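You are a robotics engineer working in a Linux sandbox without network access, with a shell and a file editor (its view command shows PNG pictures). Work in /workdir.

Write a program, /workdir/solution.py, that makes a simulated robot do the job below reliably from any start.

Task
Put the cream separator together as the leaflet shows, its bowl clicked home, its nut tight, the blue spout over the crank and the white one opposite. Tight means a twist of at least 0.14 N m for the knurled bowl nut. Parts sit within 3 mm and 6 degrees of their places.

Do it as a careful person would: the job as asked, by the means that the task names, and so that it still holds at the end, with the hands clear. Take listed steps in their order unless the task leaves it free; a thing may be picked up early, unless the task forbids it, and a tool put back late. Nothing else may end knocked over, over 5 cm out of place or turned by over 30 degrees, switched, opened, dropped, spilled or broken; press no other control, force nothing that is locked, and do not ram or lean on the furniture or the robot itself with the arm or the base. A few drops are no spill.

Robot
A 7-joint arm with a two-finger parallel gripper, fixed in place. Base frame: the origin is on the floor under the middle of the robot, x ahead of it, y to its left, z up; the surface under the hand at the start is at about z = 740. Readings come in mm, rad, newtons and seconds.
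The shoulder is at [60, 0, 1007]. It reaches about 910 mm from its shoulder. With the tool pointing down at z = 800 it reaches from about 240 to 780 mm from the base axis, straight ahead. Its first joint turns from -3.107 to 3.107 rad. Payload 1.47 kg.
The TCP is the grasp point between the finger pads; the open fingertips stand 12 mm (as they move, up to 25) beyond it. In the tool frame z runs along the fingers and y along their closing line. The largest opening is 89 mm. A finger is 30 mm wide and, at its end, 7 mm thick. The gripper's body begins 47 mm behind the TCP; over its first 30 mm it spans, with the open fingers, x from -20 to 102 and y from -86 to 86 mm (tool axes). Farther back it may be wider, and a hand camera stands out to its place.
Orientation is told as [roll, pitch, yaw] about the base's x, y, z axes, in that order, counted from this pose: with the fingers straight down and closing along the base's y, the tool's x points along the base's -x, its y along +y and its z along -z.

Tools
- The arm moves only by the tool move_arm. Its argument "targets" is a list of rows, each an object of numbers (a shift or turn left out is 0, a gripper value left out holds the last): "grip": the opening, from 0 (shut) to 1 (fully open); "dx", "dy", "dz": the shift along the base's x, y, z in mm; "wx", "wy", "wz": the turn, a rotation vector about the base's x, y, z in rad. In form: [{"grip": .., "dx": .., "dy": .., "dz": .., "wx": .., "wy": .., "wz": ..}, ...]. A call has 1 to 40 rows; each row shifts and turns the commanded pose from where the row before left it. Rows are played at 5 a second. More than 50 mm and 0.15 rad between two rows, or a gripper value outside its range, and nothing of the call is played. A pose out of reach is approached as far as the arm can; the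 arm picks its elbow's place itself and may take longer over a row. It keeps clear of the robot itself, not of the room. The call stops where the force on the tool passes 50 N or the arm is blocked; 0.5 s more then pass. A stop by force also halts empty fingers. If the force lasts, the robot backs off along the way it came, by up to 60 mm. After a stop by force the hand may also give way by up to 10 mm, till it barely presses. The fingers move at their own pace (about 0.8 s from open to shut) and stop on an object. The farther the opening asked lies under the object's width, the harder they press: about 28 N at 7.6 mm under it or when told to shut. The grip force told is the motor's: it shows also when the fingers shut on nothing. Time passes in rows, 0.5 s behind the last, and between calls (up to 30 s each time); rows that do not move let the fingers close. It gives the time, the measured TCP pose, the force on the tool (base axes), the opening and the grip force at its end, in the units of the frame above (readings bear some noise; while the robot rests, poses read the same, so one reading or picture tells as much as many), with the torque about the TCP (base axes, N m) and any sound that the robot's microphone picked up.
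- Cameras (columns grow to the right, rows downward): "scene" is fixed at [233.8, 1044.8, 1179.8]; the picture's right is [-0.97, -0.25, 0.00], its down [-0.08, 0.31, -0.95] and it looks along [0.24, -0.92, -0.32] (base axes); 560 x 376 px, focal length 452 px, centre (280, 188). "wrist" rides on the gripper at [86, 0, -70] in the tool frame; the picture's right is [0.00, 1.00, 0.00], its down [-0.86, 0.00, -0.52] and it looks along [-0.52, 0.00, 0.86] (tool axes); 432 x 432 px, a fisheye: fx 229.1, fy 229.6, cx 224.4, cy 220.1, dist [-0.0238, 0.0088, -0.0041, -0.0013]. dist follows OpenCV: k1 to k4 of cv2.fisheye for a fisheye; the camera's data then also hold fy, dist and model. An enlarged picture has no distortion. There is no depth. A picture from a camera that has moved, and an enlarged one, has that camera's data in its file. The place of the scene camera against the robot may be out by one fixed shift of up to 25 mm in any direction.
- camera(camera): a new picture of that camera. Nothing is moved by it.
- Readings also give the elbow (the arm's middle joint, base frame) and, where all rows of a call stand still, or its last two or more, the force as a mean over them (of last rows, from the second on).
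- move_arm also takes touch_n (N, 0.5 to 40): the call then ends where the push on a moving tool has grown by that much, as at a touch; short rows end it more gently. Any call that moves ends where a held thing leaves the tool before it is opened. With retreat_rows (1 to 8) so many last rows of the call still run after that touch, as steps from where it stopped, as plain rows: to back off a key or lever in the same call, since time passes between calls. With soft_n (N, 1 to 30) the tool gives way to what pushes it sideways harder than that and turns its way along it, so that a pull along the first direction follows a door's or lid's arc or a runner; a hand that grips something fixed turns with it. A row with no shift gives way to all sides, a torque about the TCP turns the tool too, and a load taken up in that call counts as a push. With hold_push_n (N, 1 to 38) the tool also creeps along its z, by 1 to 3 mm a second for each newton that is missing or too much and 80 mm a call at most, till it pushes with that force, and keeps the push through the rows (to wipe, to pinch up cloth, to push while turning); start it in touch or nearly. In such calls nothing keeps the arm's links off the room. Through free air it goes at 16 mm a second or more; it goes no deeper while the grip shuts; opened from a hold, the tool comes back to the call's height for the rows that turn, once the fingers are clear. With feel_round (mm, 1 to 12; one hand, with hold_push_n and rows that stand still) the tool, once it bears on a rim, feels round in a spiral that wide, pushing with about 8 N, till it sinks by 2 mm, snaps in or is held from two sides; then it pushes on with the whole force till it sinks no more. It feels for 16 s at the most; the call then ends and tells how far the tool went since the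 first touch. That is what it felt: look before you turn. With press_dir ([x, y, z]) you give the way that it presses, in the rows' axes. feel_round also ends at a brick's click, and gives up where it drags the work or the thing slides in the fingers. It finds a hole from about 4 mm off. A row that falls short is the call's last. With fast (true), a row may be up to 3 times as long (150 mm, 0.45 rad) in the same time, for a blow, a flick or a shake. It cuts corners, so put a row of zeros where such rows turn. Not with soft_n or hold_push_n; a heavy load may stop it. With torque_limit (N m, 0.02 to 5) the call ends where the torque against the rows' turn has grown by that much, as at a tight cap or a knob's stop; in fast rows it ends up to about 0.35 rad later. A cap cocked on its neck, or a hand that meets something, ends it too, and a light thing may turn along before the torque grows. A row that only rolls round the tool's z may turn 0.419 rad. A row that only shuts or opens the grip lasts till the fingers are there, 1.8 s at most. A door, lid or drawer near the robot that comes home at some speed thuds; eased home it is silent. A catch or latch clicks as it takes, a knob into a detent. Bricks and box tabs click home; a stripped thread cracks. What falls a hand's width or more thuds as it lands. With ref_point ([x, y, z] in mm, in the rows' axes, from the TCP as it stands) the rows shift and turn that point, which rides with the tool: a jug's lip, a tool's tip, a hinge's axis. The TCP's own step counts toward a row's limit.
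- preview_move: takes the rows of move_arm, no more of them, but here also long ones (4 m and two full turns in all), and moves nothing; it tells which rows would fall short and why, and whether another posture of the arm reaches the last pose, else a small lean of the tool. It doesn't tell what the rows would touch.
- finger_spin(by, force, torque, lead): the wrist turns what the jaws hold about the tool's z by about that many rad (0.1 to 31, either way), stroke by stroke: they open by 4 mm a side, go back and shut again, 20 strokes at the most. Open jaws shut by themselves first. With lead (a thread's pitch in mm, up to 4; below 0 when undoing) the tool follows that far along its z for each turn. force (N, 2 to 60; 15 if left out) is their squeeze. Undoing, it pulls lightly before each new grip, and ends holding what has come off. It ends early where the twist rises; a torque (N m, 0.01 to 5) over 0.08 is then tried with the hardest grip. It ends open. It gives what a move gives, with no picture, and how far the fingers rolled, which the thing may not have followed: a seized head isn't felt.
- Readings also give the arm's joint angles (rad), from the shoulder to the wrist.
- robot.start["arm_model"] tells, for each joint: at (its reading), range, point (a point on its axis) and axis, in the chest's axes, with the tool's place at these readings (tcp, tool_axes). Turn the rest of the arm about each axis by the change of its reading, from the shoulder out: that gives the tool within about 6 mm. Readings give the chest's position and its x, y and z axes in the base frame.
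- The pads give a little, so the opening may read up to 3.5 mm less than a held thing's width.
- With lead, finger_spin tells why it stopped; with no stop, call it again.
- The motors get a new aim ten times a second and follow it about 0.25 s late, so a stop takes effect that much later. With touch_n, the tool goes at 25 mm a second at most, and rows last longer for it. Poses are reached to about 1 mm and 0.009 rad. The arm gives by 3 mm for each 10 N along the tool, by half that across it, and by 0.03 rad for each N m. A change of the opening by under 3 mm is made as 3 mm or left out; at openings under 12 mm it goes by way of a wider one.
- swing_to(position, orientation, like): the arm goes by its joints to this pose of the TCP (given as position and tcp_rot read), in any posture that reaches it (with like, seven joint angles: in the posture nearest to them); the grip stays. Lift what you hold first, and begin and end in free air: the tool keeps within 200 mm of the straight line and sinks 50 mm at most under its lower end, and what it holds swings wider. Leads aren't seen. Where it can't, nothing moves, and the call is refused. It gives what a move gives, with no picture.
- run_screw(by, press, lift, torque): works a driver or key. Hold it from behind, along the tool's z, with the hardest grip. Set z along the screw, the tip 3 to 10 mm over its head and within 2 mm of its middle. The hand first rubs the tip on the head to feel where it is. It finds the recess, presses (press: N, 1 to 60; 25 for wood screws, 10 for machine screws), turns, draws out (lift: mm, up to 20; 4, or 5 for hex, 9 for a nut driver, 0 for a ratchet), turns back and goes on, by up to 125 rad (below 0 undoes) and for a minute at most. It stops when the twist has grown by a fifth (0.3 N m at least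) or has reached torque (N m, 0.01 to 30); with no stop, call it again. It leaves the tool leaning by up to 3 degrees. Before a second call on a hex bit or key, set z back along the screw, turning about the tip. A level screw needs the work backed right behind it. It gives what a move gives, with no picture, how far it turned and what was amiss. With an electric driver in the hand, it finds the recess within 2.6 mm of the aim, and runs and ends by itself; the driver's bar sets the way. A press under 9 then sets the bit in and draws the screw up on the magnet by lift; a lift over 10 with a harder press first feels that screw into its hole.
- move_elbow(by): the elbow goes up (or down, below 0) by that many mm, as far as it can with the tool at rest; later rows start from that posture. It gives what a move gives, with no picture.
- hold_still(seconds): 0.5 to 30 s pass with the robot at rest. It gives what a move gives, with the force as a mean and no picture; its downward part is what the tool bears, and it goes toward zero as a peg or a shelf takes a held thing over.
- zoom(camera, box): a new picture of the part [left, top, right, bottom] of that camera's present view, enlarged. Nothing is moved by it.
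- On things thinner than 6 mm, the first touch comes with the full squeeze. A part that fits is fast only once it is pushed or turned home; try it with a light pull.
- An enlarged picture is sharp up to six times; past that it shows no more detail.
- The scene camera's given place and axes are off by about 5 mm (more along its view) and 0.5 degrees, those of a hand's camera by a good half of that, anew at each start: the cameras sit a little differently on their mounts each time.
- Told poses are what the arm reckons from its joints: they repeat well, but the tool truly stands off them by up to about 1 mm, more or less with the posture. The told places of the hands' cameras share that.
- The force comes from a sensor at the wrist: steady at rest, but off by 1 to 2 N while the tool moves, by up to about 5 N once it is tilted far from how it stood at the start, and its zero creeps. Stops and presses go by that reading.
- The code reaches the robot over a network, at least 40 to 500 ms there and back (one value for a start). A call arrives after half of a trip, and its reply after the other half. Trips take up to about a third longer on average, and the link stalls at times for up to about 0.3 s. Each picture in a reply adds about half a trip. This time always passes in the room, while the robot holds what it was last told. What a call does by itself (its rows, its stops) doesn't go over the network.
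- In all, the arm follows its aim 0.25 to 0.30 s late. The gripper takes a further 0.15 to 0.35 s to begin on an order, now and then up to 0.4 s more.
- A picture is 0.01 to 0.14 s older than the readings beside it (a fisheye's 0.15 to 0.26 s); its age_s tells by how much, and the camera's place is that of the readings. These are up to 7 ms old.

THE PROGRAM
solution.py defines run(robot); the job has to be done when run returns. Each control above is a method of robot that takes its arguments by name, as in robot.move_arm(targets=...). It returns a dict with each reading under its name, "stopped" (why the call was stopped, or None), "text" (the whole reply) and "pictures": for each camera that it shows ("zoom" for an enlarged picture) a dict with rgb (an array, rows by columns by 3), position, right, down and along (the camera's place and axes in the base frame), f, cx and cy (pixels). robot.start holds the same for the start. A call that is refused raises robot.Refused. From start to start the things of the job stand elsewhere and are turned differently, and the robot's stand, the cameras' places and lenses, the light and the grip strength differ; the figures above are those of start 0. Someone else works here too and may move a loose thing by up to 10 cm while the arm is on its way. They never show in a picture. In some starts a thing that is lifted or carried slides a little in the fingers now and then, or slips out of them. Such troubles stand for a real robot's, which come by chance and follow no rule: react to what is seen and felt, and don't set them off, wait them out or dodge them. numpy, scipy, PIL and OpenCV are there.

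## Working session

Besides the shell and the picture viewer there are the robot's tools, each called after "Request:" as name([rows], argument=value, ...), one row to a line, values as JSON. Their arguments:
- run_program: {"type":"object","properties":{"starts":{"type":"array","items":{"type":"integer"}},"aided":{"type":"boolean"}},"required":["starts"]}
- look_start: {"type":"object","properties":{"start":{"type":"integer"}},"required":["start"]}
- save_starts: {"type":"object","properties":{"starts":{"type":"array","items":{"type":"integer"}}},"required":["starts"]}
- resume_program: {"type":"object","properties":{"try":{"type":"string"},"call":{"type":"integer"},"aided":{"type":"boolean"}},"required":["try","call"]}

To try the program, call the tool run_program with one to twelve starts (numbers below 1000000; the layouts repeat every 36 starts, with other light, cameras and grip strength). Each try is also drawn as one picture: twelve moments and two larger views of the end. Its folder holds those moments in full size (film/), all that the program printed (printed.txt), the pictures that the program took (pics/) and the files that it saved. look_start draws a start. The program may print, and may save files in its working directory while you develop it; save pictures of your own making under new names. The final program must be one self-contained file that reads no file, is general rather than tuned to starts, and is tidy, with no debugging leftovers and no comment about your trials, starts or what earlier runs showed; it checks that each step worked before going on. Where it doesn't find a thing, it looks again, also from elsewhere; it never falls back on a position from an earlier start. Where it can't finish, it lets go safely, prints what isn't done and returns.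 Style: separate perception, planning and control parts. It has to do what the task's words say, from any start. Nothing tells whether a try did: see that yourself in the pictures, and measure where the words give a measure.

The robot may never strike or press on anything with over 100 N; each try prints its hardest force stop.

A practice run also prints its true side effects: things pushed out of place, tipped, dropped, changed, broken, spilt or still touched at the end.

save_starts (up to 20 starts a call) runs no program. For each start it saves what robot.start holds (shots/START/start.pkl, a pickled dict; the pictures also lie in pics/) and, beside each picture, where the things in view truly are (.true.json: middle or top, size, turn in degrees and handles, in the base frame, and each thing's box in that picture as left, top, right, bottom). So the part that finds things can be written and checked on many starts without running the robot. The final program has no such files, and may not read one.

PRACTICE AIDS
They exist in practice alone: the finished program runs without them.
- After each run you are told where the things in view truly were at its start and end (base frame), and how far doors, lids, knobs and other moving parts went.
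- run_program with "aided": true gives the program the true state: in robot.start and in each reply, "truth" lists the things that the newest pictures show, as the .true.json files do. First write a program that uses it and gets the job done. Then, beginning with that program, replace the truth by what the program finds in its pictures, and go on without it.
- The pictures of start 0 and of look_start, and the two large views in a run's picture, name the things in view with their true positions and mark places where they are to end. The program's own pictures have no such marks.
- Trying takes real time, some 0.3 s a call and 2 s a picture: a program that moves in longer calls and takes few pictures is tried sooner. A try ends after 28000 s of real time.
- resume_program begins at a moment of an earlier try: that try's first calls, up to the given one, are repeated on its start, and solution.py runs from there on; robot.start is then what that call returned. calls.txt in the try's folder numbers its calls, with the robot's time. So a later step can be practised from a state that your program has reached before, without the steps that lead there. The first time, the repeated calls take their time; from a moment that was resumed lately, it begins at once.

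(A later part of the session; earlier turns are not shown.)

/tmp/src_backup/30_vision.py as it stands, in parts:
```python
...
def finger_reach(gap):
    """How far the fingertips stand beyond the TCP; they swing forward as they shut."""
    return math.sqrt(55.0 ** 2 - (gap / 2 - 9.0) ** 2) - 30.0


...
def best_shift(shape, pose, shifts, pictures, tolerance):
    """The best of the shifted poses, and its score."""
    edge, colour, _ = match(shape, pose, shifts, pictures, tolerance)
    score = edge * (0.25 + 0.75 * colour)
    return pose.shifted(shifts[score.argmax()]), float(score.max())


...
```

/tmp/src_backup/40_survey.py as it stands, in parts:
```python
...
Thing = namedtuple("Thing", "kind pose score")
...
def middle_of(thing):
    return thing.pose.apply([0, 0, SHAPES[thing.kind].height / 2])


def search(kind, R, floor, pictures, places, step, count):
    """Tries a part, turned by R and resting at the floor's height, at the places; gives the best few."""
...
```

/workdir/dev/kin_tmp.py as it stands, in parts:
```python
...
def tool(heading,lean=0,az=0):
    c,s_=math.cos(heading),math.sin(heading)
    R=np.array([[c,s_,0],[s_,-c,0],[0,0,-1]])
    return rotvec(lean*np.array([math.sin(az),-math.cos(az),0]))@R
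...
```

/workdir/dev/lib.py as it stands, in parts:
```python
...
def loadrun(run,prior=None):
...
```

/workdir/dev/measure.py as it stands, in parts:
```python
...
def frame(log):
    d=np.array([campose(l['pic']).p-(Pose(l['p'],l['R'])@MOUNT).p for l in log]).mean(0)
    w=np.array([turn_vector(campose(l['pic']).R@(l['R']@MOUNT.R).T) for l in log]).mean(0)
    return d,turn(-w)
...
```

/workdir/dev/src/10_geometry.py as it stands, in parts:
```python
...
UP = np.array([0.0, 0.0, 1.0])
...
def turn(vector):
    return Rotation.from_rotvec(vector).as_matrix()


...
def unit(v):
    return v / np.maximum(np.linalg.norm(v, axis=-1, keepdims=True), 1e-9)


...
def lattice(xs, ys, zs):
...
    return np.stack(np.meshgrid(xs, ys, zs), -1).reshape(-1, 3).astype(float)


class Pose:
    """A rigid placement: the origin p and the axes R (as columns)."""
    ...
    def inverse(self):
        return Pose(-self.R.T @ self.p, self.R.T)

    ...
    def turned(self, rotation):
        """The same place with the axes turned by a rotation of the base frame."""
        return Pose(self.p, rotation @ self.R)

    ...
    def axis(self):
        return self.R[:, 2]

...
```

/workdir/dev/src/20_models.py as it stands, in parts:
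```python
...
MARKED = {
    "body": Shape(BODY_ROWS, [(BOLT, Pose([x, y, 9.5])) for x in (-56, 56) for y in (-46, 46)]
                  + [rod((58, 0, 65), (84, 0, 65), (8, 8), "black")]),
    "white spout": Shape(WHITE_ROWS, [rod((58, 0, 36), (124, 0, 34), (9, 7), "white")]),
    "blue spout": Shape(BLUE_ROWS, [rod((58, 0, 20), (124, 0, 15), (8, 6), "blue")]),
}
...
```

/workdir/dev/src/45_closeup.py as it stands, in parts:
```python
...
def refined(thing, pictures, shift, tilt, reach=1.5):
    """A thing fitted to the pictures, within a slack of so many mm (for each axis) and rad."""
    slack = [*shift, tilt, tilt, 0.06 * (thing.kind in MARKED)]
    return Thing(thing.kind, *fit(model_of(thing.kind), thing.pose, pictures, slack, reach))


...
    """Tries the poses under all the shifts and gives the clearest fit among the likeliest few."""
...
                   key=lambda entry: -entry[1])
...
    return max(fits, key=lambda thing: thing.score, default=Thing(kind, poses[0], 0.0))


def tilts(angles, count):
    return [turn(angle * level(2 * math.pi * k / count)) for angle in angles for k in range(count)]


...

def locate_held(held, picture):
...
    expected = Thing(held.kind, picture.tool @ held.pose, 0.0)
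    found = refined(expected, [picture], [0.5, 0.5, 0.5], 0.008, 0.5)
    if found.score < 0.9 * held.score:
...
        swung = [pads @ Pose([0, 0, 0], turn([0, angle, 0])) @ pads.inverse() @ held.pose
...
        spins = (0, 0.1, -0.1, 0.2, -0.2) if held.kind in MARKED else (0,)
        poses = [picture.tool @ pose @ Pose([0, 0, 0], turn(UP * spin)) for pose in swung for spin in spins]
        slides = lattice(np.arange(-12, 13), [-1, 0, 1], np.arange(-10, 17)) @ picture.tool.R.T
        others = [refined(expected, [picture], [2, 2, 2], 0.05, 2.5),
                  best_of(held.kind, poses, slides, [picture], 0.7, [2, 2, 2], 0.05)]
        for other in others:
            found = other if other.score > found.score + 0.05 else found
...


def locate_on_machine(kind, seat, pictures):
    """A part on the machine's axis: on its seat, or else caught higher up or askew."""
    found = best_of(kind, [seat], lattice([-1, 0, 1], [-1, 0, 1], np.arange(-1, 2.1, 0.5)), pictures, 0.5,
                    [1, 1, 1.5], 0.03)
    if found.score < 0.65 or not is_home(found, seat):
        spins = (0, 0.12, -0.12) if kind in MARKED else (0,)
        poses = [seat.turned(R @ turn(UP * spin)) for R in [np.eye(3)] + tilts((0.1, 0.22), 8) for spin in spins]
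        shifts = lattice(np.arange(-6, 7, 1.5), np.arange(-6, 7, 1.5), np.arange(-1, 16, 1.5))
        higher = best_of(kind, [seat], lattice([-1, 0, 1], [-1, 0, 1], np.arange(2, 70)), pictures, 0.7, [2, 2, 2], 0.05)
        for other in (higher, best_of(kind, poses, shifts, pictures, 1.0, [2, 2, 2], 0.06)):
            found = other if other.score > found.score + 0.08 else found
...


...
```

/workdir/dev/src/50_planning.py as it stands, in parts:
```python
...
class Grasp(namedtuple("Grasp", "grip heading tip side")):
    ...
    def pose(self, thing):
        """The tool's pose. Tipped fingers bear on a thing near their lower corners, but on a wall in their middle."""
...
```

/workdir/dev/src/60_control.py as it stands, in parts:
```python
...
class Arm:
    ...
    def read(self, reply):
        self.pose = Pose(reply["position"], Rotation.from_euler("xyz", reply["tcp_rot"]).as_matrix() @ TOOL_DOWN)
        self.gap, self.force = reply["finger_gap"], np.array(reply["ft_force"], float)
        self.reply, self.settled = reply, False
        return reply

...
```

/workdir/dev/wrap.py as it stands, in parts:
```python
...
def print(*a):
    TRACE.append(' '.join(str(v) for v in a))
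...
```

View /tmp/m.png

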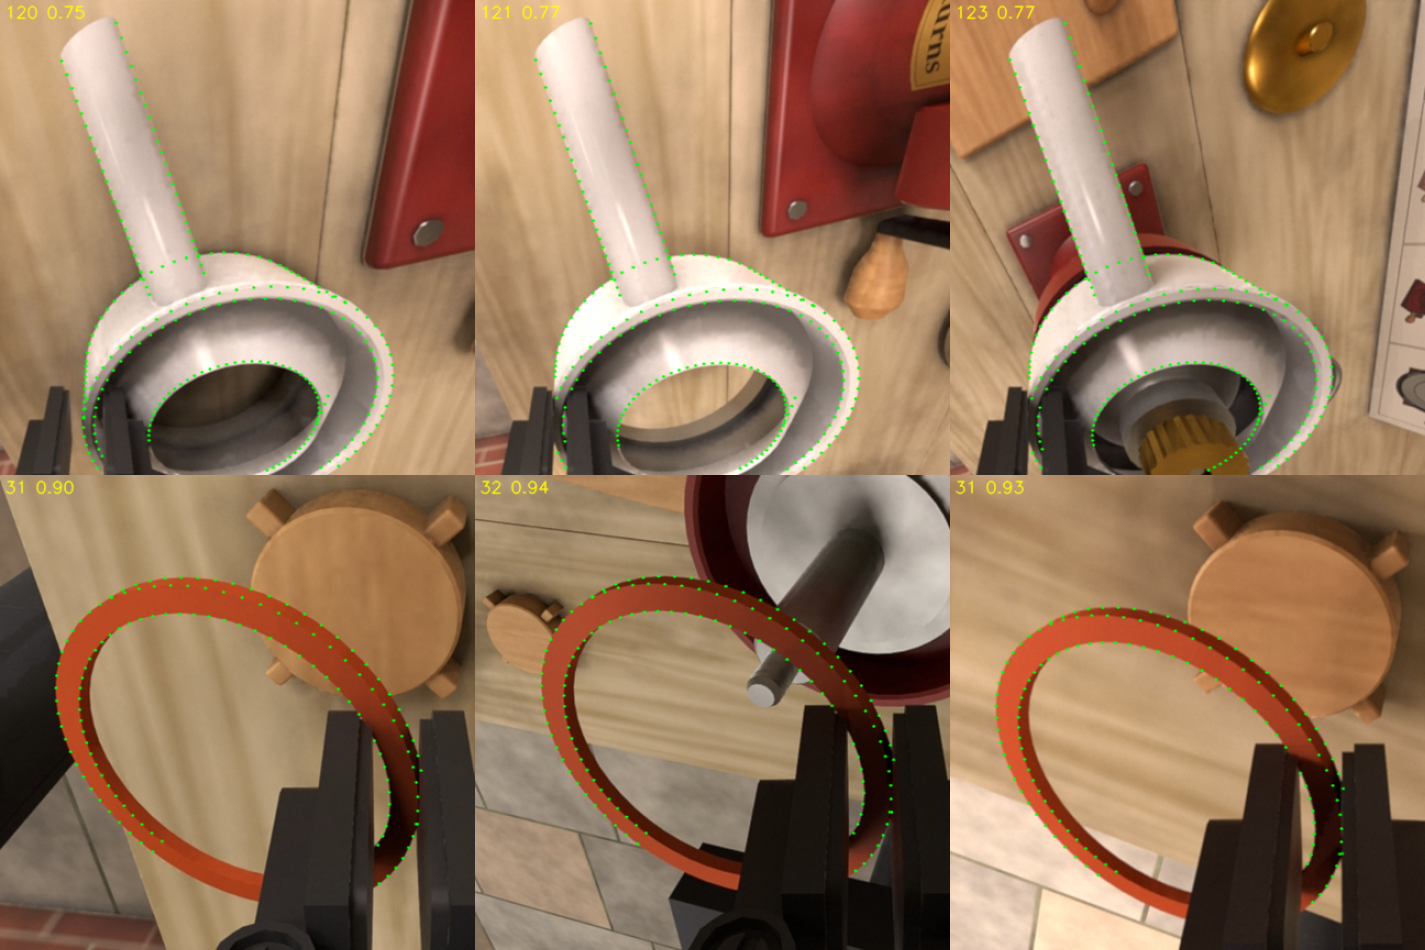

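```bash
cd /workdir && python3 - <<'E'
p='/workdir/dev/src/45_closeup.py'
s=open(p).read()
a=s.index('def best_of('); b=s.index('def tilts(')
s=s[:a]+'''def polished(thing, pictures, shift, tilt):
    """Rims that lie side by side can trap a fit, so it is begun anew from all round while that makes it clearer."""
    for _ in range(4):
        middle = Pose(middle_of(thing))
        sight = unit(middle.p - pictures[0].camera.p)
        steps = [1.5 * axis for axis in np.eye(3)] + [1.5 * sight, 3.5 * sight]
        moves = [Pose(sign * step * np.sign(shift)) for step in steps for sign in (-1, 1)]
        moves += [middle.turned(R) @ middle.inverse() for R in tilts([tilt], 4 if tilt else 0)]
        other = max((refined(thing._replace(pose=move @ thing.pose), pictures, shift, tilt) for move in moves),
                    key=lambda other: other.score)
        thing, gain = max(thing, other, key=lambda other: other.score), other.score - thing.score
        if gain < 0.01:
            break
    return thing


def best_of(kind, poses, shifts, pictures, tolerance, shift, tilt):
    """Tries the poses under all the shifts and gives the clearest fit that the likeliest few lead to."""
    tries = sorted((best_shift(model_of(kind), pose, shifts, pictures, tolerance) for pose in poses),
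                   key=lambda entry: -entry[1])
    fits = [refined(Thing(kind, pose, score), pictures, shift, tilt) for pose, score in tries[:4] if score > 0.1]
    if not fits:
        return Thing(kind, poses[0], 0.0)
    return polished(max(fits, key=lambda thing: thing.score), pictures, shift, tilt)


'''+s[b:]
a=s.index('def locate_held('); b=s.index('def locate_on_machine(')
s=s[:a]+'''def locate_held(held, picture):
    """A part's pose in the tool's frame. It is looked for where it was, then wherever it may have slid."""
    found = refined(held._replace(pose=picture.tool @ held.pose), [picture], [0.7, 0.7, 0.7], 0.012, 0.5)
    if found.score < held.score - 0.04:
        pads = Pose([0, 0, finger_reach(picture.gap) - 5])
        swings = [[0, angle, 0] for angle in (0, 0.06, -0.06, 0.13, -0.13, 0.22, -0.22, 0.35, -0.35)]
        swings += [[angle, 0, 0] for angle in (0.04, -0.04, 0.1, -0.1, 0.17, -0.17, 0.26, -0.26)]
        spins = (0, 0.1, -0.1) if held.kind in MARKED else (0,)
        poses = [picture.tool @ pads.turned(turn(swing)) @ pads.inverse() @ held.pose @ Pose([0, 0, 0], turn(UP * spin))
                 for swing in swings for spin in spins]
        slides = lattice(np.arange(-12, 13), [-1.5, 0, 1.5], np.arange(-10, 17)) @ picture.tool.R.T
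        for other in (polished(found, [picture], [2, 2, 2], 0.04),
                      best_of(held.kind, poses, slides, [picture], 0.7, [2, 2, 2], 0.04)):
            found = other if other.score > found.score + 0.015 else found
    return found._replace(pose=picture.tool.inverse() @ found.pose)


'''+s[b:]
open(p,'w').write(s)
E
cat > dev/replay.py <<'E'
"""replay.py run [kind]: re-fit the in-hand pictures of a run with the present code"""
exec(open('/workdir/dev/lib.py').read())
import sys,re
rig,pics=loadrun(sys.argv[1]); tr=open(glob.glob(f'/workdir/runs/{sys.argv[1]}*/trace.txt')[0]).read().split('\n')
held=None
for a,b in zip(tr,tr[1:]):
    m=re.search(r'picture (\d+)$',a)
    if not m: continue
    i=int(m[1]); p=pics[i]
    if not (b.startswith('HELD') or b.startswith('! SLID')): held=None; continue
    it=p.items[0]; kind=it[0][1]
    if len(sys.argv)>2 and not re.search(sys.argv[2],kind): continue
    if held is None: held=Thing(kind,p.tool.inverse()@Pose(it[4],it[5]),1.0); print()
    t=time.time(); held=locate_held(held,p); old=p.tool.inverse()@Pose(it[1],it[2])
    print(i,kind,held.pose.p,held.pose.axis[:2]*57.3,'%.2f'%held.score,'| old',old.p,old.axis[:2]*57.3,'%.2f'%it[3],'%.1fs'%(time.time()-t))
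E
python3 dev/replay.py 036_start3 | head -75; python3 dev/replay.py 036_start2 ring; grep -E "SURVEY|CALIB" runs/036_start1/trace.txt
```

```text
19 base [ 0.15 -0.19 44.72] [0.04 0.26] 0.86 | old [ 0.15 -0.19 44.72] [0.04 0.25] 0.86 0.6s
20 base [ 0.41 -0.18 44.41] [-0.08  0.3 ] 0.84 | old [ 0.4  -0.17 44.42] [-0.07  0.29] 0.84 0.0s
21 base [ 0.39 -0.16 44.43] [-0.04  0.33] 0.82 | old [ 0.4  -0.16 44.43] [-0.06  0.32] 0.83 0.0s
22 base [ 0.4  -0.15 44.39] [-0.01  0.32] 0.83 | old [ 0.4  -0.15 44.4 ] [-0.03  0.31] 0.83 0.0s

31 ring [  0.36 -28.69  31.43] [  0.46 -18.47] 0.94 | old [ -0.03 -28.06  33.01] [ -1.05 -20.37] 0.80 0.6s
32 ring [  0.38 -28.61  31.34] [  0.44 -18.43] 0.93 | old [ -0.11 -28.02  33.03] [ -0.97 -20.34] 0.81 0.0s
33 ring [  0.58 -28.52  31.02] [  0.36 -18.57] 0.86 | old [  0.63 -28.5   30.93] [  0.39 -18.65] 0.86 0.4s
34 ring [  0.62 -28.53  30.93] [  0.37 -18.57] 0.86 | old [  0.63 -28.53  30.91] [  0.38 -18.59] 0.86 0.0s

38 carrier [-11.77  -0.04  44.12] [16.93 -0.09] 0.79 | old [-11.82  -0.05  44.2 ] [16.9  -0.09] 0.79 0.4s
39 carrier [-11.72  -0.17  44.  ] [17.02  0.07] 0.84 | old [-11.75  -0.16  44.06] [16.99  0.06] 0.84 0.0s
40 carrier [-11.75  -0.11  44.03] [16.99 -0.01] 0.91 | old [-11.76  -0.12  44.05] [16.99  0.  ] 0.91 0.0s
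41 carrier [-11.75  -0.1   44.04] [16.98 -0.02] 0.92 | old [-11.75  -0.09  44.04] [16.98 -0.02] 0.92 0.0s

45 disc [-0.11 -0.09 17.07] [-0.08  0.05] 0.89 | old [-0.15 -0.09 17.1 ] [-0.03  0.06] 0.89 0.4s
46 disc [-0.1  -0.04 16.99] [-0.05  0.11] 0.88 | old [-0.12 -0.04 17.01] [-0.03  0.11] 0.88 0.0s
47 disc [-0.08 -0.06 16.98] [-0.04  0.12] 0.87 | old [-0.09 -0.06 16.99] [-0.04  0.12] 0.87 0.0s
48 disc [-0.09 -0.05 16.99] [-0.05  0.13] 0.86 | old [-0.1  -0.05 16.99] [-0.04  0.12] 0.85 0.0s

52 disc [ 0.41 -0.05 16.96] [-0.18 -0.44] 0.87 | old [ 0.33 -0.06 17.01] [-0.1  -0.39] 0.87 0.4s
53 disc [ 0.46 -0.05 16.95] [-0.25 -0.49] 0.86 | old [ 0.43 -0.05 16.98] [-0.21 -0.47] 0.86 0.0s
54 disc [ 0.51 -0.05 16.92] [-0.26 -0.51] 0.84 | old [ 0.49 -0.05 16.93] [-0.25 -0.5 ] 0.84 0.0s
55 disc [ 0.52 -0.05 16.92] [-0.28 -0.54] 0.85 | old [ 0.51 -0.05 16.93] [-0.27 -0.54] 0.85 0.0s
56 disc [ 0.52 -0.05 16.92] [-0.29 -0.54] 0.85 | old [ 0.52 -0.05 16.92] [-0.29 -0.54] 0.85 0.0s

60 disc [-0.06 -0.08 17.52] [0.04 0.47] 0.88 | old [-0.1  -0.08 17.56] [0.07 0.42] 0.88 0.4s
61 disc [ 0.01 -0.05 17.45] [0.   0.59] 0.87 | old [-0.01 -0.05 17.46] [0.03 0.58] 0.87 0.0s
62 disc [ 0.01 -0.09 17.49] [0.01 0.64] 0.86 | old [-0.   -0.09 17.49] [0.02 0.63] 0.85 0.0s
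63 disc [ 0.03 -0.09 17.49] [-0.06  0.65] 0.86 | old [ 0.02 -0.09 17.49] [-0.04  0.65] 0.86 0.0s

67 disc [ 0.   -0.1  17.46] [-0.05  0.5 ] 0.88 | old [-0.04 -0.09 17.49] [-0.02  0.47] 0.88 0.4s
68 disc [ 0.06 -0.09 17.42] [-0.08  0.56] 0.87 | old [ 0.03 -0.08 17.44] [-0.06  0.54] 0.87 0.0s
69 disc [ 0.02 -0.08 17.43] [0.01 0.57] 0.87 | old [ 0.02 -0.08 17.43] [-0.    0.57] 0.87 0.0s
70 disc [ 0.06 -0.09 17.43] [-0.08  0.57] 0.86 | old [ 0.05 -0.09 17.43] [-0.07  0.57] 0.86 0.0s

74 disc [-0.27 -0.04 17.07] [-0.04 -0.84] 0.87 | old [-0.34 -0.05 17.12] [ 0.04 -0.76] 0.88 0.4s
75 disc [-0.27 -0.04 17.11] [-0.03 -0.89] 0.87 | old [-0.28 -0.04 17.13] [-0.   -0.87] 0.87 0.0s
76 disc [-0.27 -0.04 17.1 ] [ 0.05 -0.87] 0.84 | old [-0.28 -0.04 17.1 ] [ 0.04 -0.87] 0.84 0.0s
77 disc [-0.27 -0.04 17.1 ] [ 0.03 -0.86] 0.84 | old [-0.27 -0.04 17.1 ] [ 0.02 -0.87] 0.85 0.0s
78 disc [-0.27 -0.05 17.11] [ 0.03 -0.85] 0.84 | old [-0.27 -0.05 17.11] [ 0.02 -0.86] 0.84 0.0s

82 disc [ 0.35 -0.1  17.77] [-0.32 -0.47] 0.86 | old [ 0.32 -0.1  17.79] [-0.29 -0.41] 0.87 0.4s
83 disc [ 0.27 -0.05 17.8 ] [-0.26 -0.57] 0.86 | old [ 0.26 -0.05 17.8 ] [-0.25 -0.55] 0.87 0.0s
84 disc [ 0.23 -0.05 17.83] [-0.19 -0.59] 0.87 | old [ 0.23 -0.05 17.82] [-0.19 -0.59] 0.87 0.0s
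85 disc [ 0.25 -0.04 17.82] [-0.24 -0.62] 0.85 | old [ 0.25 -0.04 17.82] [-0.23 -0.62] 0.85 0.0s
86 disc [ 0.25 -0.05 17.83] [-0.25 -0.59] 0.84 | old [ 0.25 -0.05 17.83] [-0.24 -0.6 ] 0.85 0.0s

90 disc [-5.3  -0.11 17.84] [ 8.53 -0.17] 0.87 | old [-5.33 -0.11 17.86] [ 8.55 -0.15] 0.87 0.4s
91 disc [-5.33 -0.09 17.88] [ 8.46 -0.21] 0.85 | old [-5.34 -0.09 17.88] [ 8.48 -0.21] 0.86 0.0s
92 disc [-5.19 -0.08 17.85] [ 8.29 -0.13] 0.84 | old [-5.21 -0.08 17.86] [ 8.32 -0.14] 0.84 0.0s
93 disc [-5.23 -0.07 17.86] [ 8.35 -0.14] 0.85 | old [-5.23 -0.07 17.86] [ 8.34 -0.14] 0.85 0.0s

97 top disc [ 0.24 -0.09 38.67] [-0.08  0.1 ] 0.87 | old [ 0.23 -0.09 38.69] [-0.09  0.1 ] 0.87 0.4s
98 top disc [ 0.17 -0.18 38.75] [0.06 0.23] 0.81 | old [ 0.18 -0.17 38.74] [0.03 0.21] 0.81 0.5s
99 top disc [ 0.28 -0.15 38.7 ] [-0.14  0.17] 0.87 | old [ 0.28 -0.16 38.7 ] [-0.13  0.18] 0.86 0.0s
100 top disc [ 0.28 -0.14 38.7 ] [-0.13  0.14] 0.87 | old [ 0.28 -0.14 38.7 ] [-0.13  0.16] 0.87 0.0s
101 top disc [ 0.29 -0.16 38.7 ] [-0.18  0.17] 0.88 | old [ 0.28 -0.15 38.7 ] [-0.18  0.15] 0.89 0.0s

105 hood [ 0.01 -0.14 29.98] [0.2  0.05] 0.84 | old [ 0.01 -0.13 30.  ] [0.18 0.04] 0.84 0.5s
106 hood [ 0.05 -0.03 30.11] [ 0.   -0.07] 0.82 | old [ 0.05 -0.03 30.1 ] [ 0.01 -0.06] 0.82 0.0s
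107 hood [ 0.05 -0.05 30.08] [ 0.05 -0.08] 0.84 | old [ 0.04 -0.05 30.08] [ 0.05 -0.08] 0.83 0.0s
108 hood [ 0.02 -0.07 30.08] [ 0.07 -0.06] 0.84 | old [ 0.02 -0.07 30.08] [ 0.07 -0.07] 0.85 0.0s

112 nut [-6.61 -0.12 29.44] [8.38 0.19] 0.61 | old [-6.78 -0.1  29.58] [8.5  0.14] 0.60 0.4s
113 nut [-6.42 -0.12 29.27] [8.27 0.2 ] 0.63 | old [-6.58 -0.1  29.39] [8.42 0.19] 0.62 0.0s
114 nut [-6.35 -0.12 29.22] [8.24 0.24] 0.63 | old [-6.45 -0.12 29.29] [8.37 0.22] 0.63 0.0s
115 nut [-6.32 -0.12 29.19] [8.16 0.24] 0.63 | old [-6.4  -0.12 29.24] [8.31 0.23] 0.63 0.0s
116 nut [-6.28 -0.15 29.22] [8.07 0.29] 0.62 | old [-6.37 -0.15 29.26] [8.24 0.26] 0.62 0.0s

121 white spout [-0.79 52.86 63.7 ] [-0.06  0.2 ] 0.77 | old [-0.41 53.21 61.76] [ 0.29 -0.43] 0.71 1.3s
122 white spout [-0.69 52.56 64.1 ] [-0.21  0.51] 0.79 | old [-0.34 52.64 61.7 ] [ 0.34 -0.06] 0.75 0.0s
123 white spout [-0.75 52.44 64.09] [-0.09  0.7 ] 0.77 | old [-0.49 52.37 61.59] [0.53 0.23] 0.73 0.0s
124 white spout [-0.77 52.31 64.03] [-0.01  0.87] 0.76 | old [-0.5  52.22 61.52] [0.6  0.39] 0.74 0.0s

31 ring [ -0.17 -28.99  30.28] [  0.25 -16.91] 0.90 | old [ -1.16 -27.82  33.95] [ -2.66 -20.69] 0.56 0.6s
32 ring [ -0.22 -29.04  30.41] [  0.26 -17.  ] 0.94 | old [ -1.16 -27.91  34.07] [ -2.72 -20.58] 0.61 0.0s
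33 ring [ -0.06 -28.91  30.08] [  0.18 -17.08] 0.89 | old [ -1.22 -27.81  33.95] [ -2.59 -20.69] 0.57 0.4s
SURVEY {'body': 1} -> body [530 -54   0] t0 0.44
CALIBRATED [529.92 -50.16 740.  ] 0.93 [-1.22  1.38  0.27] [ 6.62 -3.66 -1.89]
SURVEY {'base': 1, 'ring': 1, 'carrier': 1, 'disc': 7, 'top disc': 1, 'hood': 1, 'nut': 1, 'white spout': 1, 'blue spout': 1, 'chamber': 1, 'float': 1, 'tank': 1, 'plug': 1} -> ring [406 219  12] t0 0.59; white spout [ 355 -203    0] t0 0.58; float [770 209   0] t0 0.55; blue spout [ 377 -497    0] t0 0.53; nut [690 305   0] t0 0.49; tank [ 626 -521    0] t0 0.48; top disc [587 175  25] t0 0.48; chamber [ 533 -285    0] t0 0.45; disc [503 174  25] t0 0.43; base [405 -17   0] t0 0.43; disc [502 244  25] t0 0.43; disc [501 384  25] t0 0.41; disc [585 315  25] t0 0.40; disc [501 314  25] t0 0.39; disc [586 245  25] t0 0.38; disc [585 386  25] t0 0.38; hood [395 425   0] t0 0.37; plug [588 105  12] t0 0.27; carrier [ 713 -306    6] t13 0.18
SURVEY {'carrier': 1} -> carrier [ 712 -313    6] t17 0.22
```

```bash
cd /workdir; ls; ls dev dev/src; wc -l dev/src/*.py
```

```text
dev
pics
runs
shots
solution.py
start0
dev:
base.py
build.py
cam0.npy
exp1.py
full.py
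geo.py
kin_tmp.py
lib.py
measure.py
mont.py
replay.py
show.py
src
tr.sh
vis_tmp.py
wrap.py

dev/src:
10_geometry.py
20_models.py
30_vision.py
40_survey.py
45_closeup.py
50_planning.py
60_control.py
70_handling.py
80_job.py
   99 dev/src/10_geometry.py
  217 dev/src/20_models.py
  281 dev/src/30_vision.py
  154 dev/src/40_survey.py
  179 dev/src/45_closeup.py
  225 dev/src/50_planning.py
  112 dev/src/60_control.py
  217 dev/src/70_handling.py
  212 dev/src/80_job.py
 1696 total
```

```bash
cd /workdir; cat dev/src/10_geometry.py dev/src/20_models.py
```

```text
import math
import time
from collections import Counter, namedtuple

import cv2
import numpy as np
from scipy.spatial.transform import Rotation

# ======================================================================== geometry
# Lengths are in mm, angles in rad, forces in N; places are in the robot's base frame.

UP = np.array([0.0, 0.0, 1.0])
TOOL_DOWN = np.diag([-1.0, 1.0, -1.0])


def turn(vector):
    return Rotation.from_rotvec(vector).as_matrix()


def turn_vector(matrix):
    return Rotation.from_matrix(matrix).as_rotvec()


def unit(v):
    return v / np.maximum(np.linalg.norm(v, axis=-1, keepdims=True), 1e-9)


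def level(angle):
    """The horizontal unit vector of this bearing."""
    return np.array([math.cos(angle), math.sin(angle), 0.0])


def bearing(v):
    return math.atan2(v[1], v[0])


def wrap(angle):
    return (angle + math.pi) % (2 * math.pi) - math.pi


def apart(a, b):
    """The horizontal distance between two places."""
    return math.hypot(a[0] - b[0], a[1] - b[1])


def turn_onto(a, b):
    """The least rotation that brings the unit vector a onto b."""
    axis = np.cross(a, b)
    if np.linalg.norm(axis) < 1e-9 and a @ b < 0:
        axis = np.cross(a, [0.6, 0.8, 0.0])
    return turn(unit(axis) * math.atan2(np.linalg.norm(np.cross(a, b)), a @ b))


def lattice(xs, ys, zs):
    """All points with these coordinates."""
    return np.stack(np.meshgrid(xs, ys, zs), -1).reshape(-1, 3).astype(float)


class Pose:
    """A rigid placement: the origin p and the axes R (as columns)."""

    def __init__(self, p, R=None):
        self.p = np.array(p, float)
        self.R = np.eye(3) if R is None else np.array(R, float)

    def __matmul__(self, other):
        return Pose(self.p + self.R @ other.p, self.R @ other.R)

    def inverse(self):
        return Pose(-self.R.T @ self.p, self.R.T)

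    def apply(self, points):
        return np.asarray(points, float) @ self.R.T + self.p

    def shifted(self, by):
        return Pose(self.p + by, self.R)

    def turned(self, rotation):
        """The same place with the axes turned by a rotation of the base frame."""
        return Pose(self.p, rotation @ self.R)

    @property
    def axis(self):
        return self.R[:, 2]

    @property
    def tilt(self):
        return math.acos(np.clip(self.R[2, 2], -1, 1))


def tool_axes(heading):
    """The tool pointing down, with its x (the camera's side) along this bearing."""
    return turn(UP * (heading + math.pi)) @ TOOL_DOWN


def lean(toward, angle):
    """The rotation that swings downward fingers toward this bearing."""
    return turn(-angle * level(toward + math.pi / 2))


# ======================================================================== the things

class Shape:
    """A turned part. Its profile runs from the foot up the outside and down the inside, as rows
    (radius, height, whether that rim shows as an edge, colour of the face that follows).
    Attachments are other shapes fixed to it, each with its pose."""

    def __init__(self, rows, attachments=()):
        self.profile = np.array([row[:2] for row in rows] + [rows[0][:2]], float)
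        self.rims = [i for i, row in enumerate(rows) if row[2]]
        self.colours = [row[3] for row in rows]
        self.attachments = attachments
        self.radius, self.height = self.profile.max(0)

    def hides(self, points, eye):
        """Which points the part itself hides from the eye (all in the part's frame)."""
        start, along = self.profile[:-1], np.diff(self.profile, axis=0)
        length = np.linalg.norm(along, axis=1)
        along = along / length[:, None]
        nr, nz = along[:, 1] + 1e-4, -along[:, 0]
        p, d = points[:, None], unit(eye - points)[:, None]
        h = nr * start[:, 0] + nz * (start[:, 1] - p[..., 2])
        a = nr ** 2 * (d[..., :2] ** 2).sum(-1) - (nz * d[..., 2]) ** 2 + 1e-18
        b = nr ** 2 * (p[..., :2] * d[..., :2]).sum(-1) + h * nz * d[..., 2]
        c = nr ** 2 * (p[..., :2] ** 2).sum(-1) - h ** 2
        root = np.sqrt(np.maximum(b * b - a * c, 0))
        hidden = np.zeros(len(points), bool)
        for t in ((root - b) / a, (-root - b) / a):
            hit = p + t[..., None] * d
            r, z = np.hypot(hit[..., 0], hit[..., 1]) - start[:, 0], hit[..., 2] - start[:, 1]
            s = r * along[:, 0] + z * along[:, 1]
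            hidden |= ((t > 0.8) & (s >= 0) & (s <= length) & (np.abs(r * nr + z * nz) < 0.02)).any(1)
        return hidden

    def edges(self, eye, step):
        """Points and tangents along the rims and the side outlines that the eye sees."""
        points, tangents = [np.zeros((0, 3))], [np.zeros((0, 3))]
        for r, z in self.profile[self.rims]:
            a = np.linspace(0, 2 * math.pi, int(np.clip(2 * math.pi * r / step, 16, 180 / step)), endpoint=False)
            points.append(np.c_[r * np.cos(a), r * np.sin(a), np.full(len(a), z)])
            tangents.append(np.c_[-np.sin(a), np.cos(a), 0 * a])
        for (r0, z0), (r1, z1) in zip(self.profile[:-1], self.profile[1:]):
            if z1 - z0 < 5 or min(r0, r1) == 0:
                continue
            cosine = (r0 + (eye[2] - z0) * (r1 - r0) / (z1 - z0)) / max(math.hypot(eye[0], eye[1]), 1e-6)
            if abs(cosine) < 0.9:
                count = int(np.clip((z1 - z0) / step * math.hypot(*unit(eye)[:2]), 1, 24))
                share = (np.arange(count)[:, None] + 0.5) / count
                for side in (-1, 1):
                    out = level(bearing(eye) + side * math.acos(cosine))
                    low, high = r0 * out + z0 * UP, r1 * out + z1 * UP
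                    points.append(low + share * (high - low))
                    tangents.append(np.tile(unit(high - low), (count, 1)))
        for shape, pose in self.attachments:
            p, t = shape.edges(pose.inverse().apply(eye), step)
            points.append(pose.apply(p))
            tangents.append(t @ pose.R.T)
        points, tangents = np.vstack(points), np.vstack(tangents)
        seen = ~self.hides(points, eye)
        return points[seen], tangents[seen]

    def patches(self, eye):
        """Points spread over the coloured faces that the eye sees, by colour."""
        found = {}
        for (r0, z0), (r1, z1), colour in zip(self.profile[:-1], self.profile[1:], self.colours):
            if colour:
                i = np.arange(12)
                share = 0.2 + 0.6 * i / 11
                r = r0 + share * (r1 - r0)
                points = np.c_[r * np.cos(2.4 * i), r * np.sin(2.4 * i), z0 + share * (z1 - z0)]
                found.setdefault(colour, []).append(points)
        for shape, pose in self.attachments:
            for colour, points in shape.patches(pose.inverse().apply(eye)).items():
                found.setdefault(colour, []).append(pose.apply(points))
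        found = {colour: np.vstack(points) for colour, points in found.items()}
        found = {colour: points[~self.hides(points, eye)] for colour, points in found.items()}
        return {colour: points for colour, points in found.items() if len(points)}

    def distance(self, points):
        """How far points (in the part's frame) lie from the part; below zero inside it."""
        start, along = self.profile[:-1], np.diff(self.profile, axis=0)
        offset = np.c_[np.hypot(points[:, 0], points[:, 1]), points[:, 2]][:, None] - start
        share = np.clip((offset * along).sum(2) / (along ** 2).sum(1), 0, 1)
        distance = np.linalg.norm(offset - share[..., None] * along, axis=2).min(1)
        across = offset[..., 1] / (along[:, 1] + 1e-9)
        crossings = ((across >= 0) & (across < 1) & (across * along[:, 0] > offset[..., 0])).sum(1)
        distance = np.where(crossings % 2, -distance, distance)
        for shape, pose in self.attachments:
            distance = np.minimum(distance, shape.distance(pose.inverse().apply(points)))
        return distance

    def skin(self):
        """Points spread over the part's rims."""
        a = np.linspace(0, 2 * math.pi, 16, endpoint=False)
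        points = [np.c_[r * np.cos(a), r * np.sin(a), np.full(16, z)] for r, z in self.profile[:-1] if r > 0]
        return np.vstack(points + [pose.apply(shape.skin()) for shape, pose in self.attachments])

    def lowest(self, R):
        """How far the part reaches under its origin when it is turned by R."""
        r, z = self.profile.T
        return float(np.max(r * math.hypot(R[2, 0], R[2, 1]) - z * R[2, 2]))


class Block:
    """A box that stands on its origin, as an obstacle."""

    def __init__(self, length, width, height):
        self.half = np.array([length, width, height]) / 2

    def distance(self, points):
        beyond = np.abs(points - UP * self.half[2]) - self.half
        return np.linalg.norm(np.maximum(beyond, 0), axis=1) + np.minimum(beyond.max(1), 0)


def rod(start, end, radii, colour):
    """An attachment: a plain rod between two points of a part."""
    start, end = np.array(start, float), np.array(end, float)
    length = float(np.linalg.norm(end - start))
    shape = Shape([(0, 0, 0, None), (radii[0], 0, 0, colour), (radii[1], length, 0, None), (0, length, 0, None)])
    return shape, Pose(start, turn_onto(UP, unit(end - start)))


BOLT = Shape([(0, 0, 0, None), (4.5, 0, 0, None), (4.5, 1.5, 1, "steel"), (0, 1.5, 0, None)])
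BODY_ROWS = [(0, 0, 0, None), (45, 0, 0, None), (45, 10, 0, None), (33, 30, 0, None), (33, 90, 0, None), (56, 107.5, 0, "red"),
             (56, 135, 1, None), (53.3, 135, 1, None), (52, 134, 0, "red"), (52, 115, 0, "red"), (11, 115, 0, None),
             (11, 123, 1, None), (5, 123, 0, None), (5, 139, 1, None), (3, 141, 1, None), (0, 141, 0, None)]
WHITE_ROWS = [(50, 0, 0, None), (51, 7.5, 0, None), (56, 7.5, 1, "white"), (56, 45.7, 1, "white"), (53, 46, 0, None),
              (51.9, 44.6, 1, None), (52, 29, 0, None), (48, 29, 0, "white"), (31.1, 47.4, 1, None),
              (31, 45, 0, None), (46, 27, 0, None), (46, 0, 0, None)]
BLUE_ROWS = [(50, 0, 0, None), (51, 7.5, 0, None), (56, 7.5, 1, "blue"), (56.1, 33, 1, None), (53.2, 33.2, 1, None),
             (52, 32, 1, "blue"), (52, 12, 0, None), (48, 12, 0, "blue"), (23.3, 29.4, 1, None), (23.2, 27, 0, None),
             (46, 10, 0, None), (46, 0, 0, None)]

SHAPES = {
    "body": Shape(BODY_ROWS),
    "base": Shape([(5.3, 0, 0, None), (36, 0, 1, None), (36, 10, 1, "steel"), (29.5, 10, 0, None),
                   (29.5, 14, 1, "steel"), (9, 14, 0, None), (9, 66, 1, None), (8, 67, 1, None), (4, 67, 0, None),
                   (4, 82, 0, None), (3, 83, 1, None), (0, 83, 0, None), (0, 19, 0, None), (5.3, 19, 0, None)]),
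    "ring": Shape([(35, 0, 1, None), (35, 3, 1, "orange"), (30.1, 3, 1, None), (30.1, 0, 0, None)]),
    "carrier": Shape([(26, 0, 0, None), (26, 2.5, 1, "steel"), (16.5, 12, 1, "steel"), (12.5, 12, 0, None),
                      (12.5, 41.5, 0, None), (11.2, 44, 1, None), (9.5, 44, 1, None), (9.5, 0, 0, None)]),
    "disc": Shape([(27, 0, 0, None), (27, 1.5, 1, "steel"), (16.5, 12, 1, "steel"), (13.9, 12, 1, None),
                   (13.2, 11.2, 0, None), (13.2, 9.5, 0, None), (16, 9.5, 0, None), (25.5, 0, 0, None)]),
    "top disc": Shape([(27, 0, 0, None), (27, 1.5, 1, "brass"), (16.5, 12, 1, None), (15.5, 12, 0, "brass"),
                       (15.5, 25, 1, None), (13.1, 25, 1, None), (13.1, 9.5, 0, None), (16, 9.5, 0, None),
                       (25.5, 0, 0, None)]),
    "hood": Shape([(34, 0, 1, None), (34, 31.6, 1, "steel"), (19.4, 46.1, 1, None), (19.4, 57.1, 1, "steel"),
                   (9.6, 57.1, 1, None), (9.6, 52, 0, None), (17, 52, 0, None), (17, 45, 0, None), (31, 31, 0, None),
                   (31, 0, 0, None)]),
    "nut": Shape([(12, 0, 0, None), (12, 2.5, 0, None), (15.7, 2.5, 1, "brass"), (15.7, 14.5, 1, "brass"),
                  (4.25, 14.5, 1, None), (4.25, 0, 0, None)]),
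    "white spout": Shape(WHITE_ROWS),
    "blue spout": Shape(BLUE_ROWS),
    "chamber": Shape([(50, 0, 0, None), (51, 7, 0, None), (56, 7, 0, None), (56, 10.2, 1, "steel"),
                      (43.8, 10.2, 0, None), (43.8, 47.2, 1, None), (41, 47.2, 1, None), (40, 46.2, 1, None),
                      (40, 23.2, 0, "steel"), (2.7, 23.2, 1, None), (2.7, 20, 0, None), (46, 7, 0, None)]),
    "float": Shape([(0, 0, 0, None), (30, 0, 0, None), (35, 2, 0, None), (35, 6.2, 1, "brass"), (6.5, 9, 0, None),
                    (6.5, 20.2, 1, None), (5.5, 21.2, 1, None), (0, 21.2, 0, None)]),
    "tank": Shape([(7, 0, 0, None), (39, 0, 0, None), (39, 8, 0, None), (46, 9, 0, None), (72.6, 39.2, 1, None),
                   (79.3, 87, 1, None), (77.5, 88, 0, None), (75, 88, 1, "steel"), (69, 40, 0, "steel"),
                   (44, 12, 1, None), (10.9, 12, 0, None), (10.9, 32, 1, None), (7.9, 32, 1, None), (7, 30, 0, None)]),
    "plug": Shape([(0, 0, 0, None), (4.5, 0, 0, None), (5.8, 2, 1, None), (5.8, 22, 0, "brass"), (5.8, 88, 0, None),
                   (10.8, 88, 1, "black"), (10.8, 100.7, 1, None), (8, 105, 0, "black"), (0, 105, 0, None)]),
}

# The same things with what shows how they are turned: the crank and the tubes lie along their x.
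MARKED = {
    "body": Shape(BODY_ROWS, [(BOLT, Pose([x, y, 9.5])) for x in (-56, 56) for y in (-46, 46)]
                  + [rod((58, 0, 65), (84, 0, 65), (8, 8), "black")]),
    "white spout": Shape(WHITE_ROWS, [rod((58, 0, 36), (124, 0, 34), (9, 7), "white")]),
    "blue spout": Shape(BLUE_ROWS, [rod((58, 0, 20), (124, 0, 15), (8, 6), "blue")]),
}

# The same things with all that the hand has to keep clear of.
OUTLINES = dict(MARKED, body=Shape(BODY_ROWS, [(Block(140, 116, 11), Pose([0, 0, 0])),
                                               (Block(56, 60, 100), Pose([32, 0, 0])),
                                               (Block(30, 20, 76), Pose([72, 0, 0])),
                                               (Block(50, 28, 32), Pose([108, 0, 0]))]))

# The ring on the round block that fills it; four ribs of that block bear the ring.
RING_ON_STAND = Shape([(0, -12, 0, None), (27, -12, 0, None), (27, 3, 0, None), (0, 3, 0, None)],
                      [(SHAPES["ring"], Pose([0, 0, 0]))])
STAND = Shape([(0, 0, 0, None), (35, 0, 0, None), (35, 12, 0, None), (27, 15, 0, None), (0, 15, 0, None)])

# How high over the table a part's foot is while it waits on its peg or stand.
REST_HEIGHT = {"ring": 12.0, "disc": 25.0, "top disc": 25.0, "plug": 12.0}
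TABLE_Z = 740.0

# The parts in the leaflet's order.
ORDER = (["base", "ring", "carrier"] + ["disc"] * 7
         + ["top disc", "hood", "nut", "white spout", "blue spout", "chamber", "float", "tank", "plug"])

# Where a part belongs: the height of its foot over the table when it is home and when it first meets
# a close fit on its way down, its tube's turn from the crank, and how proud it stands till it is made fast.
Seat = namedtuple("Seat", "home entry turn proud", defaults=(0.0, 0.0))
SEATS = {
    "base": Seat(123.0, 141, proud=1.7),
    "ring": Seat(133.2, 140),
    "carrier": Seat(137.2, 190),
    "disc": Seat(140.0, 172),
    "top disc": Seat(160.8, 172),
    "hood": Seat(136.2, 143),
    "nut": Seat(194.0, 206, proud=8.2),
    "white spout": Seat(127.8, 136, turn=math.pi),
    "blue spout": Seat(166.0, 174),
    "chamber": Seat(192.0, 200),
    "float": Seat(214.7, 239),
    "tank": Seat(231.0, 239),
    "plug": Seat(243.2, 263),
}
DISC_PITCH = 3.0
THREAD_PITCH = 1.25


def model_of(kind):
    return MARKED.get(kind, SHAPES[kind])
```

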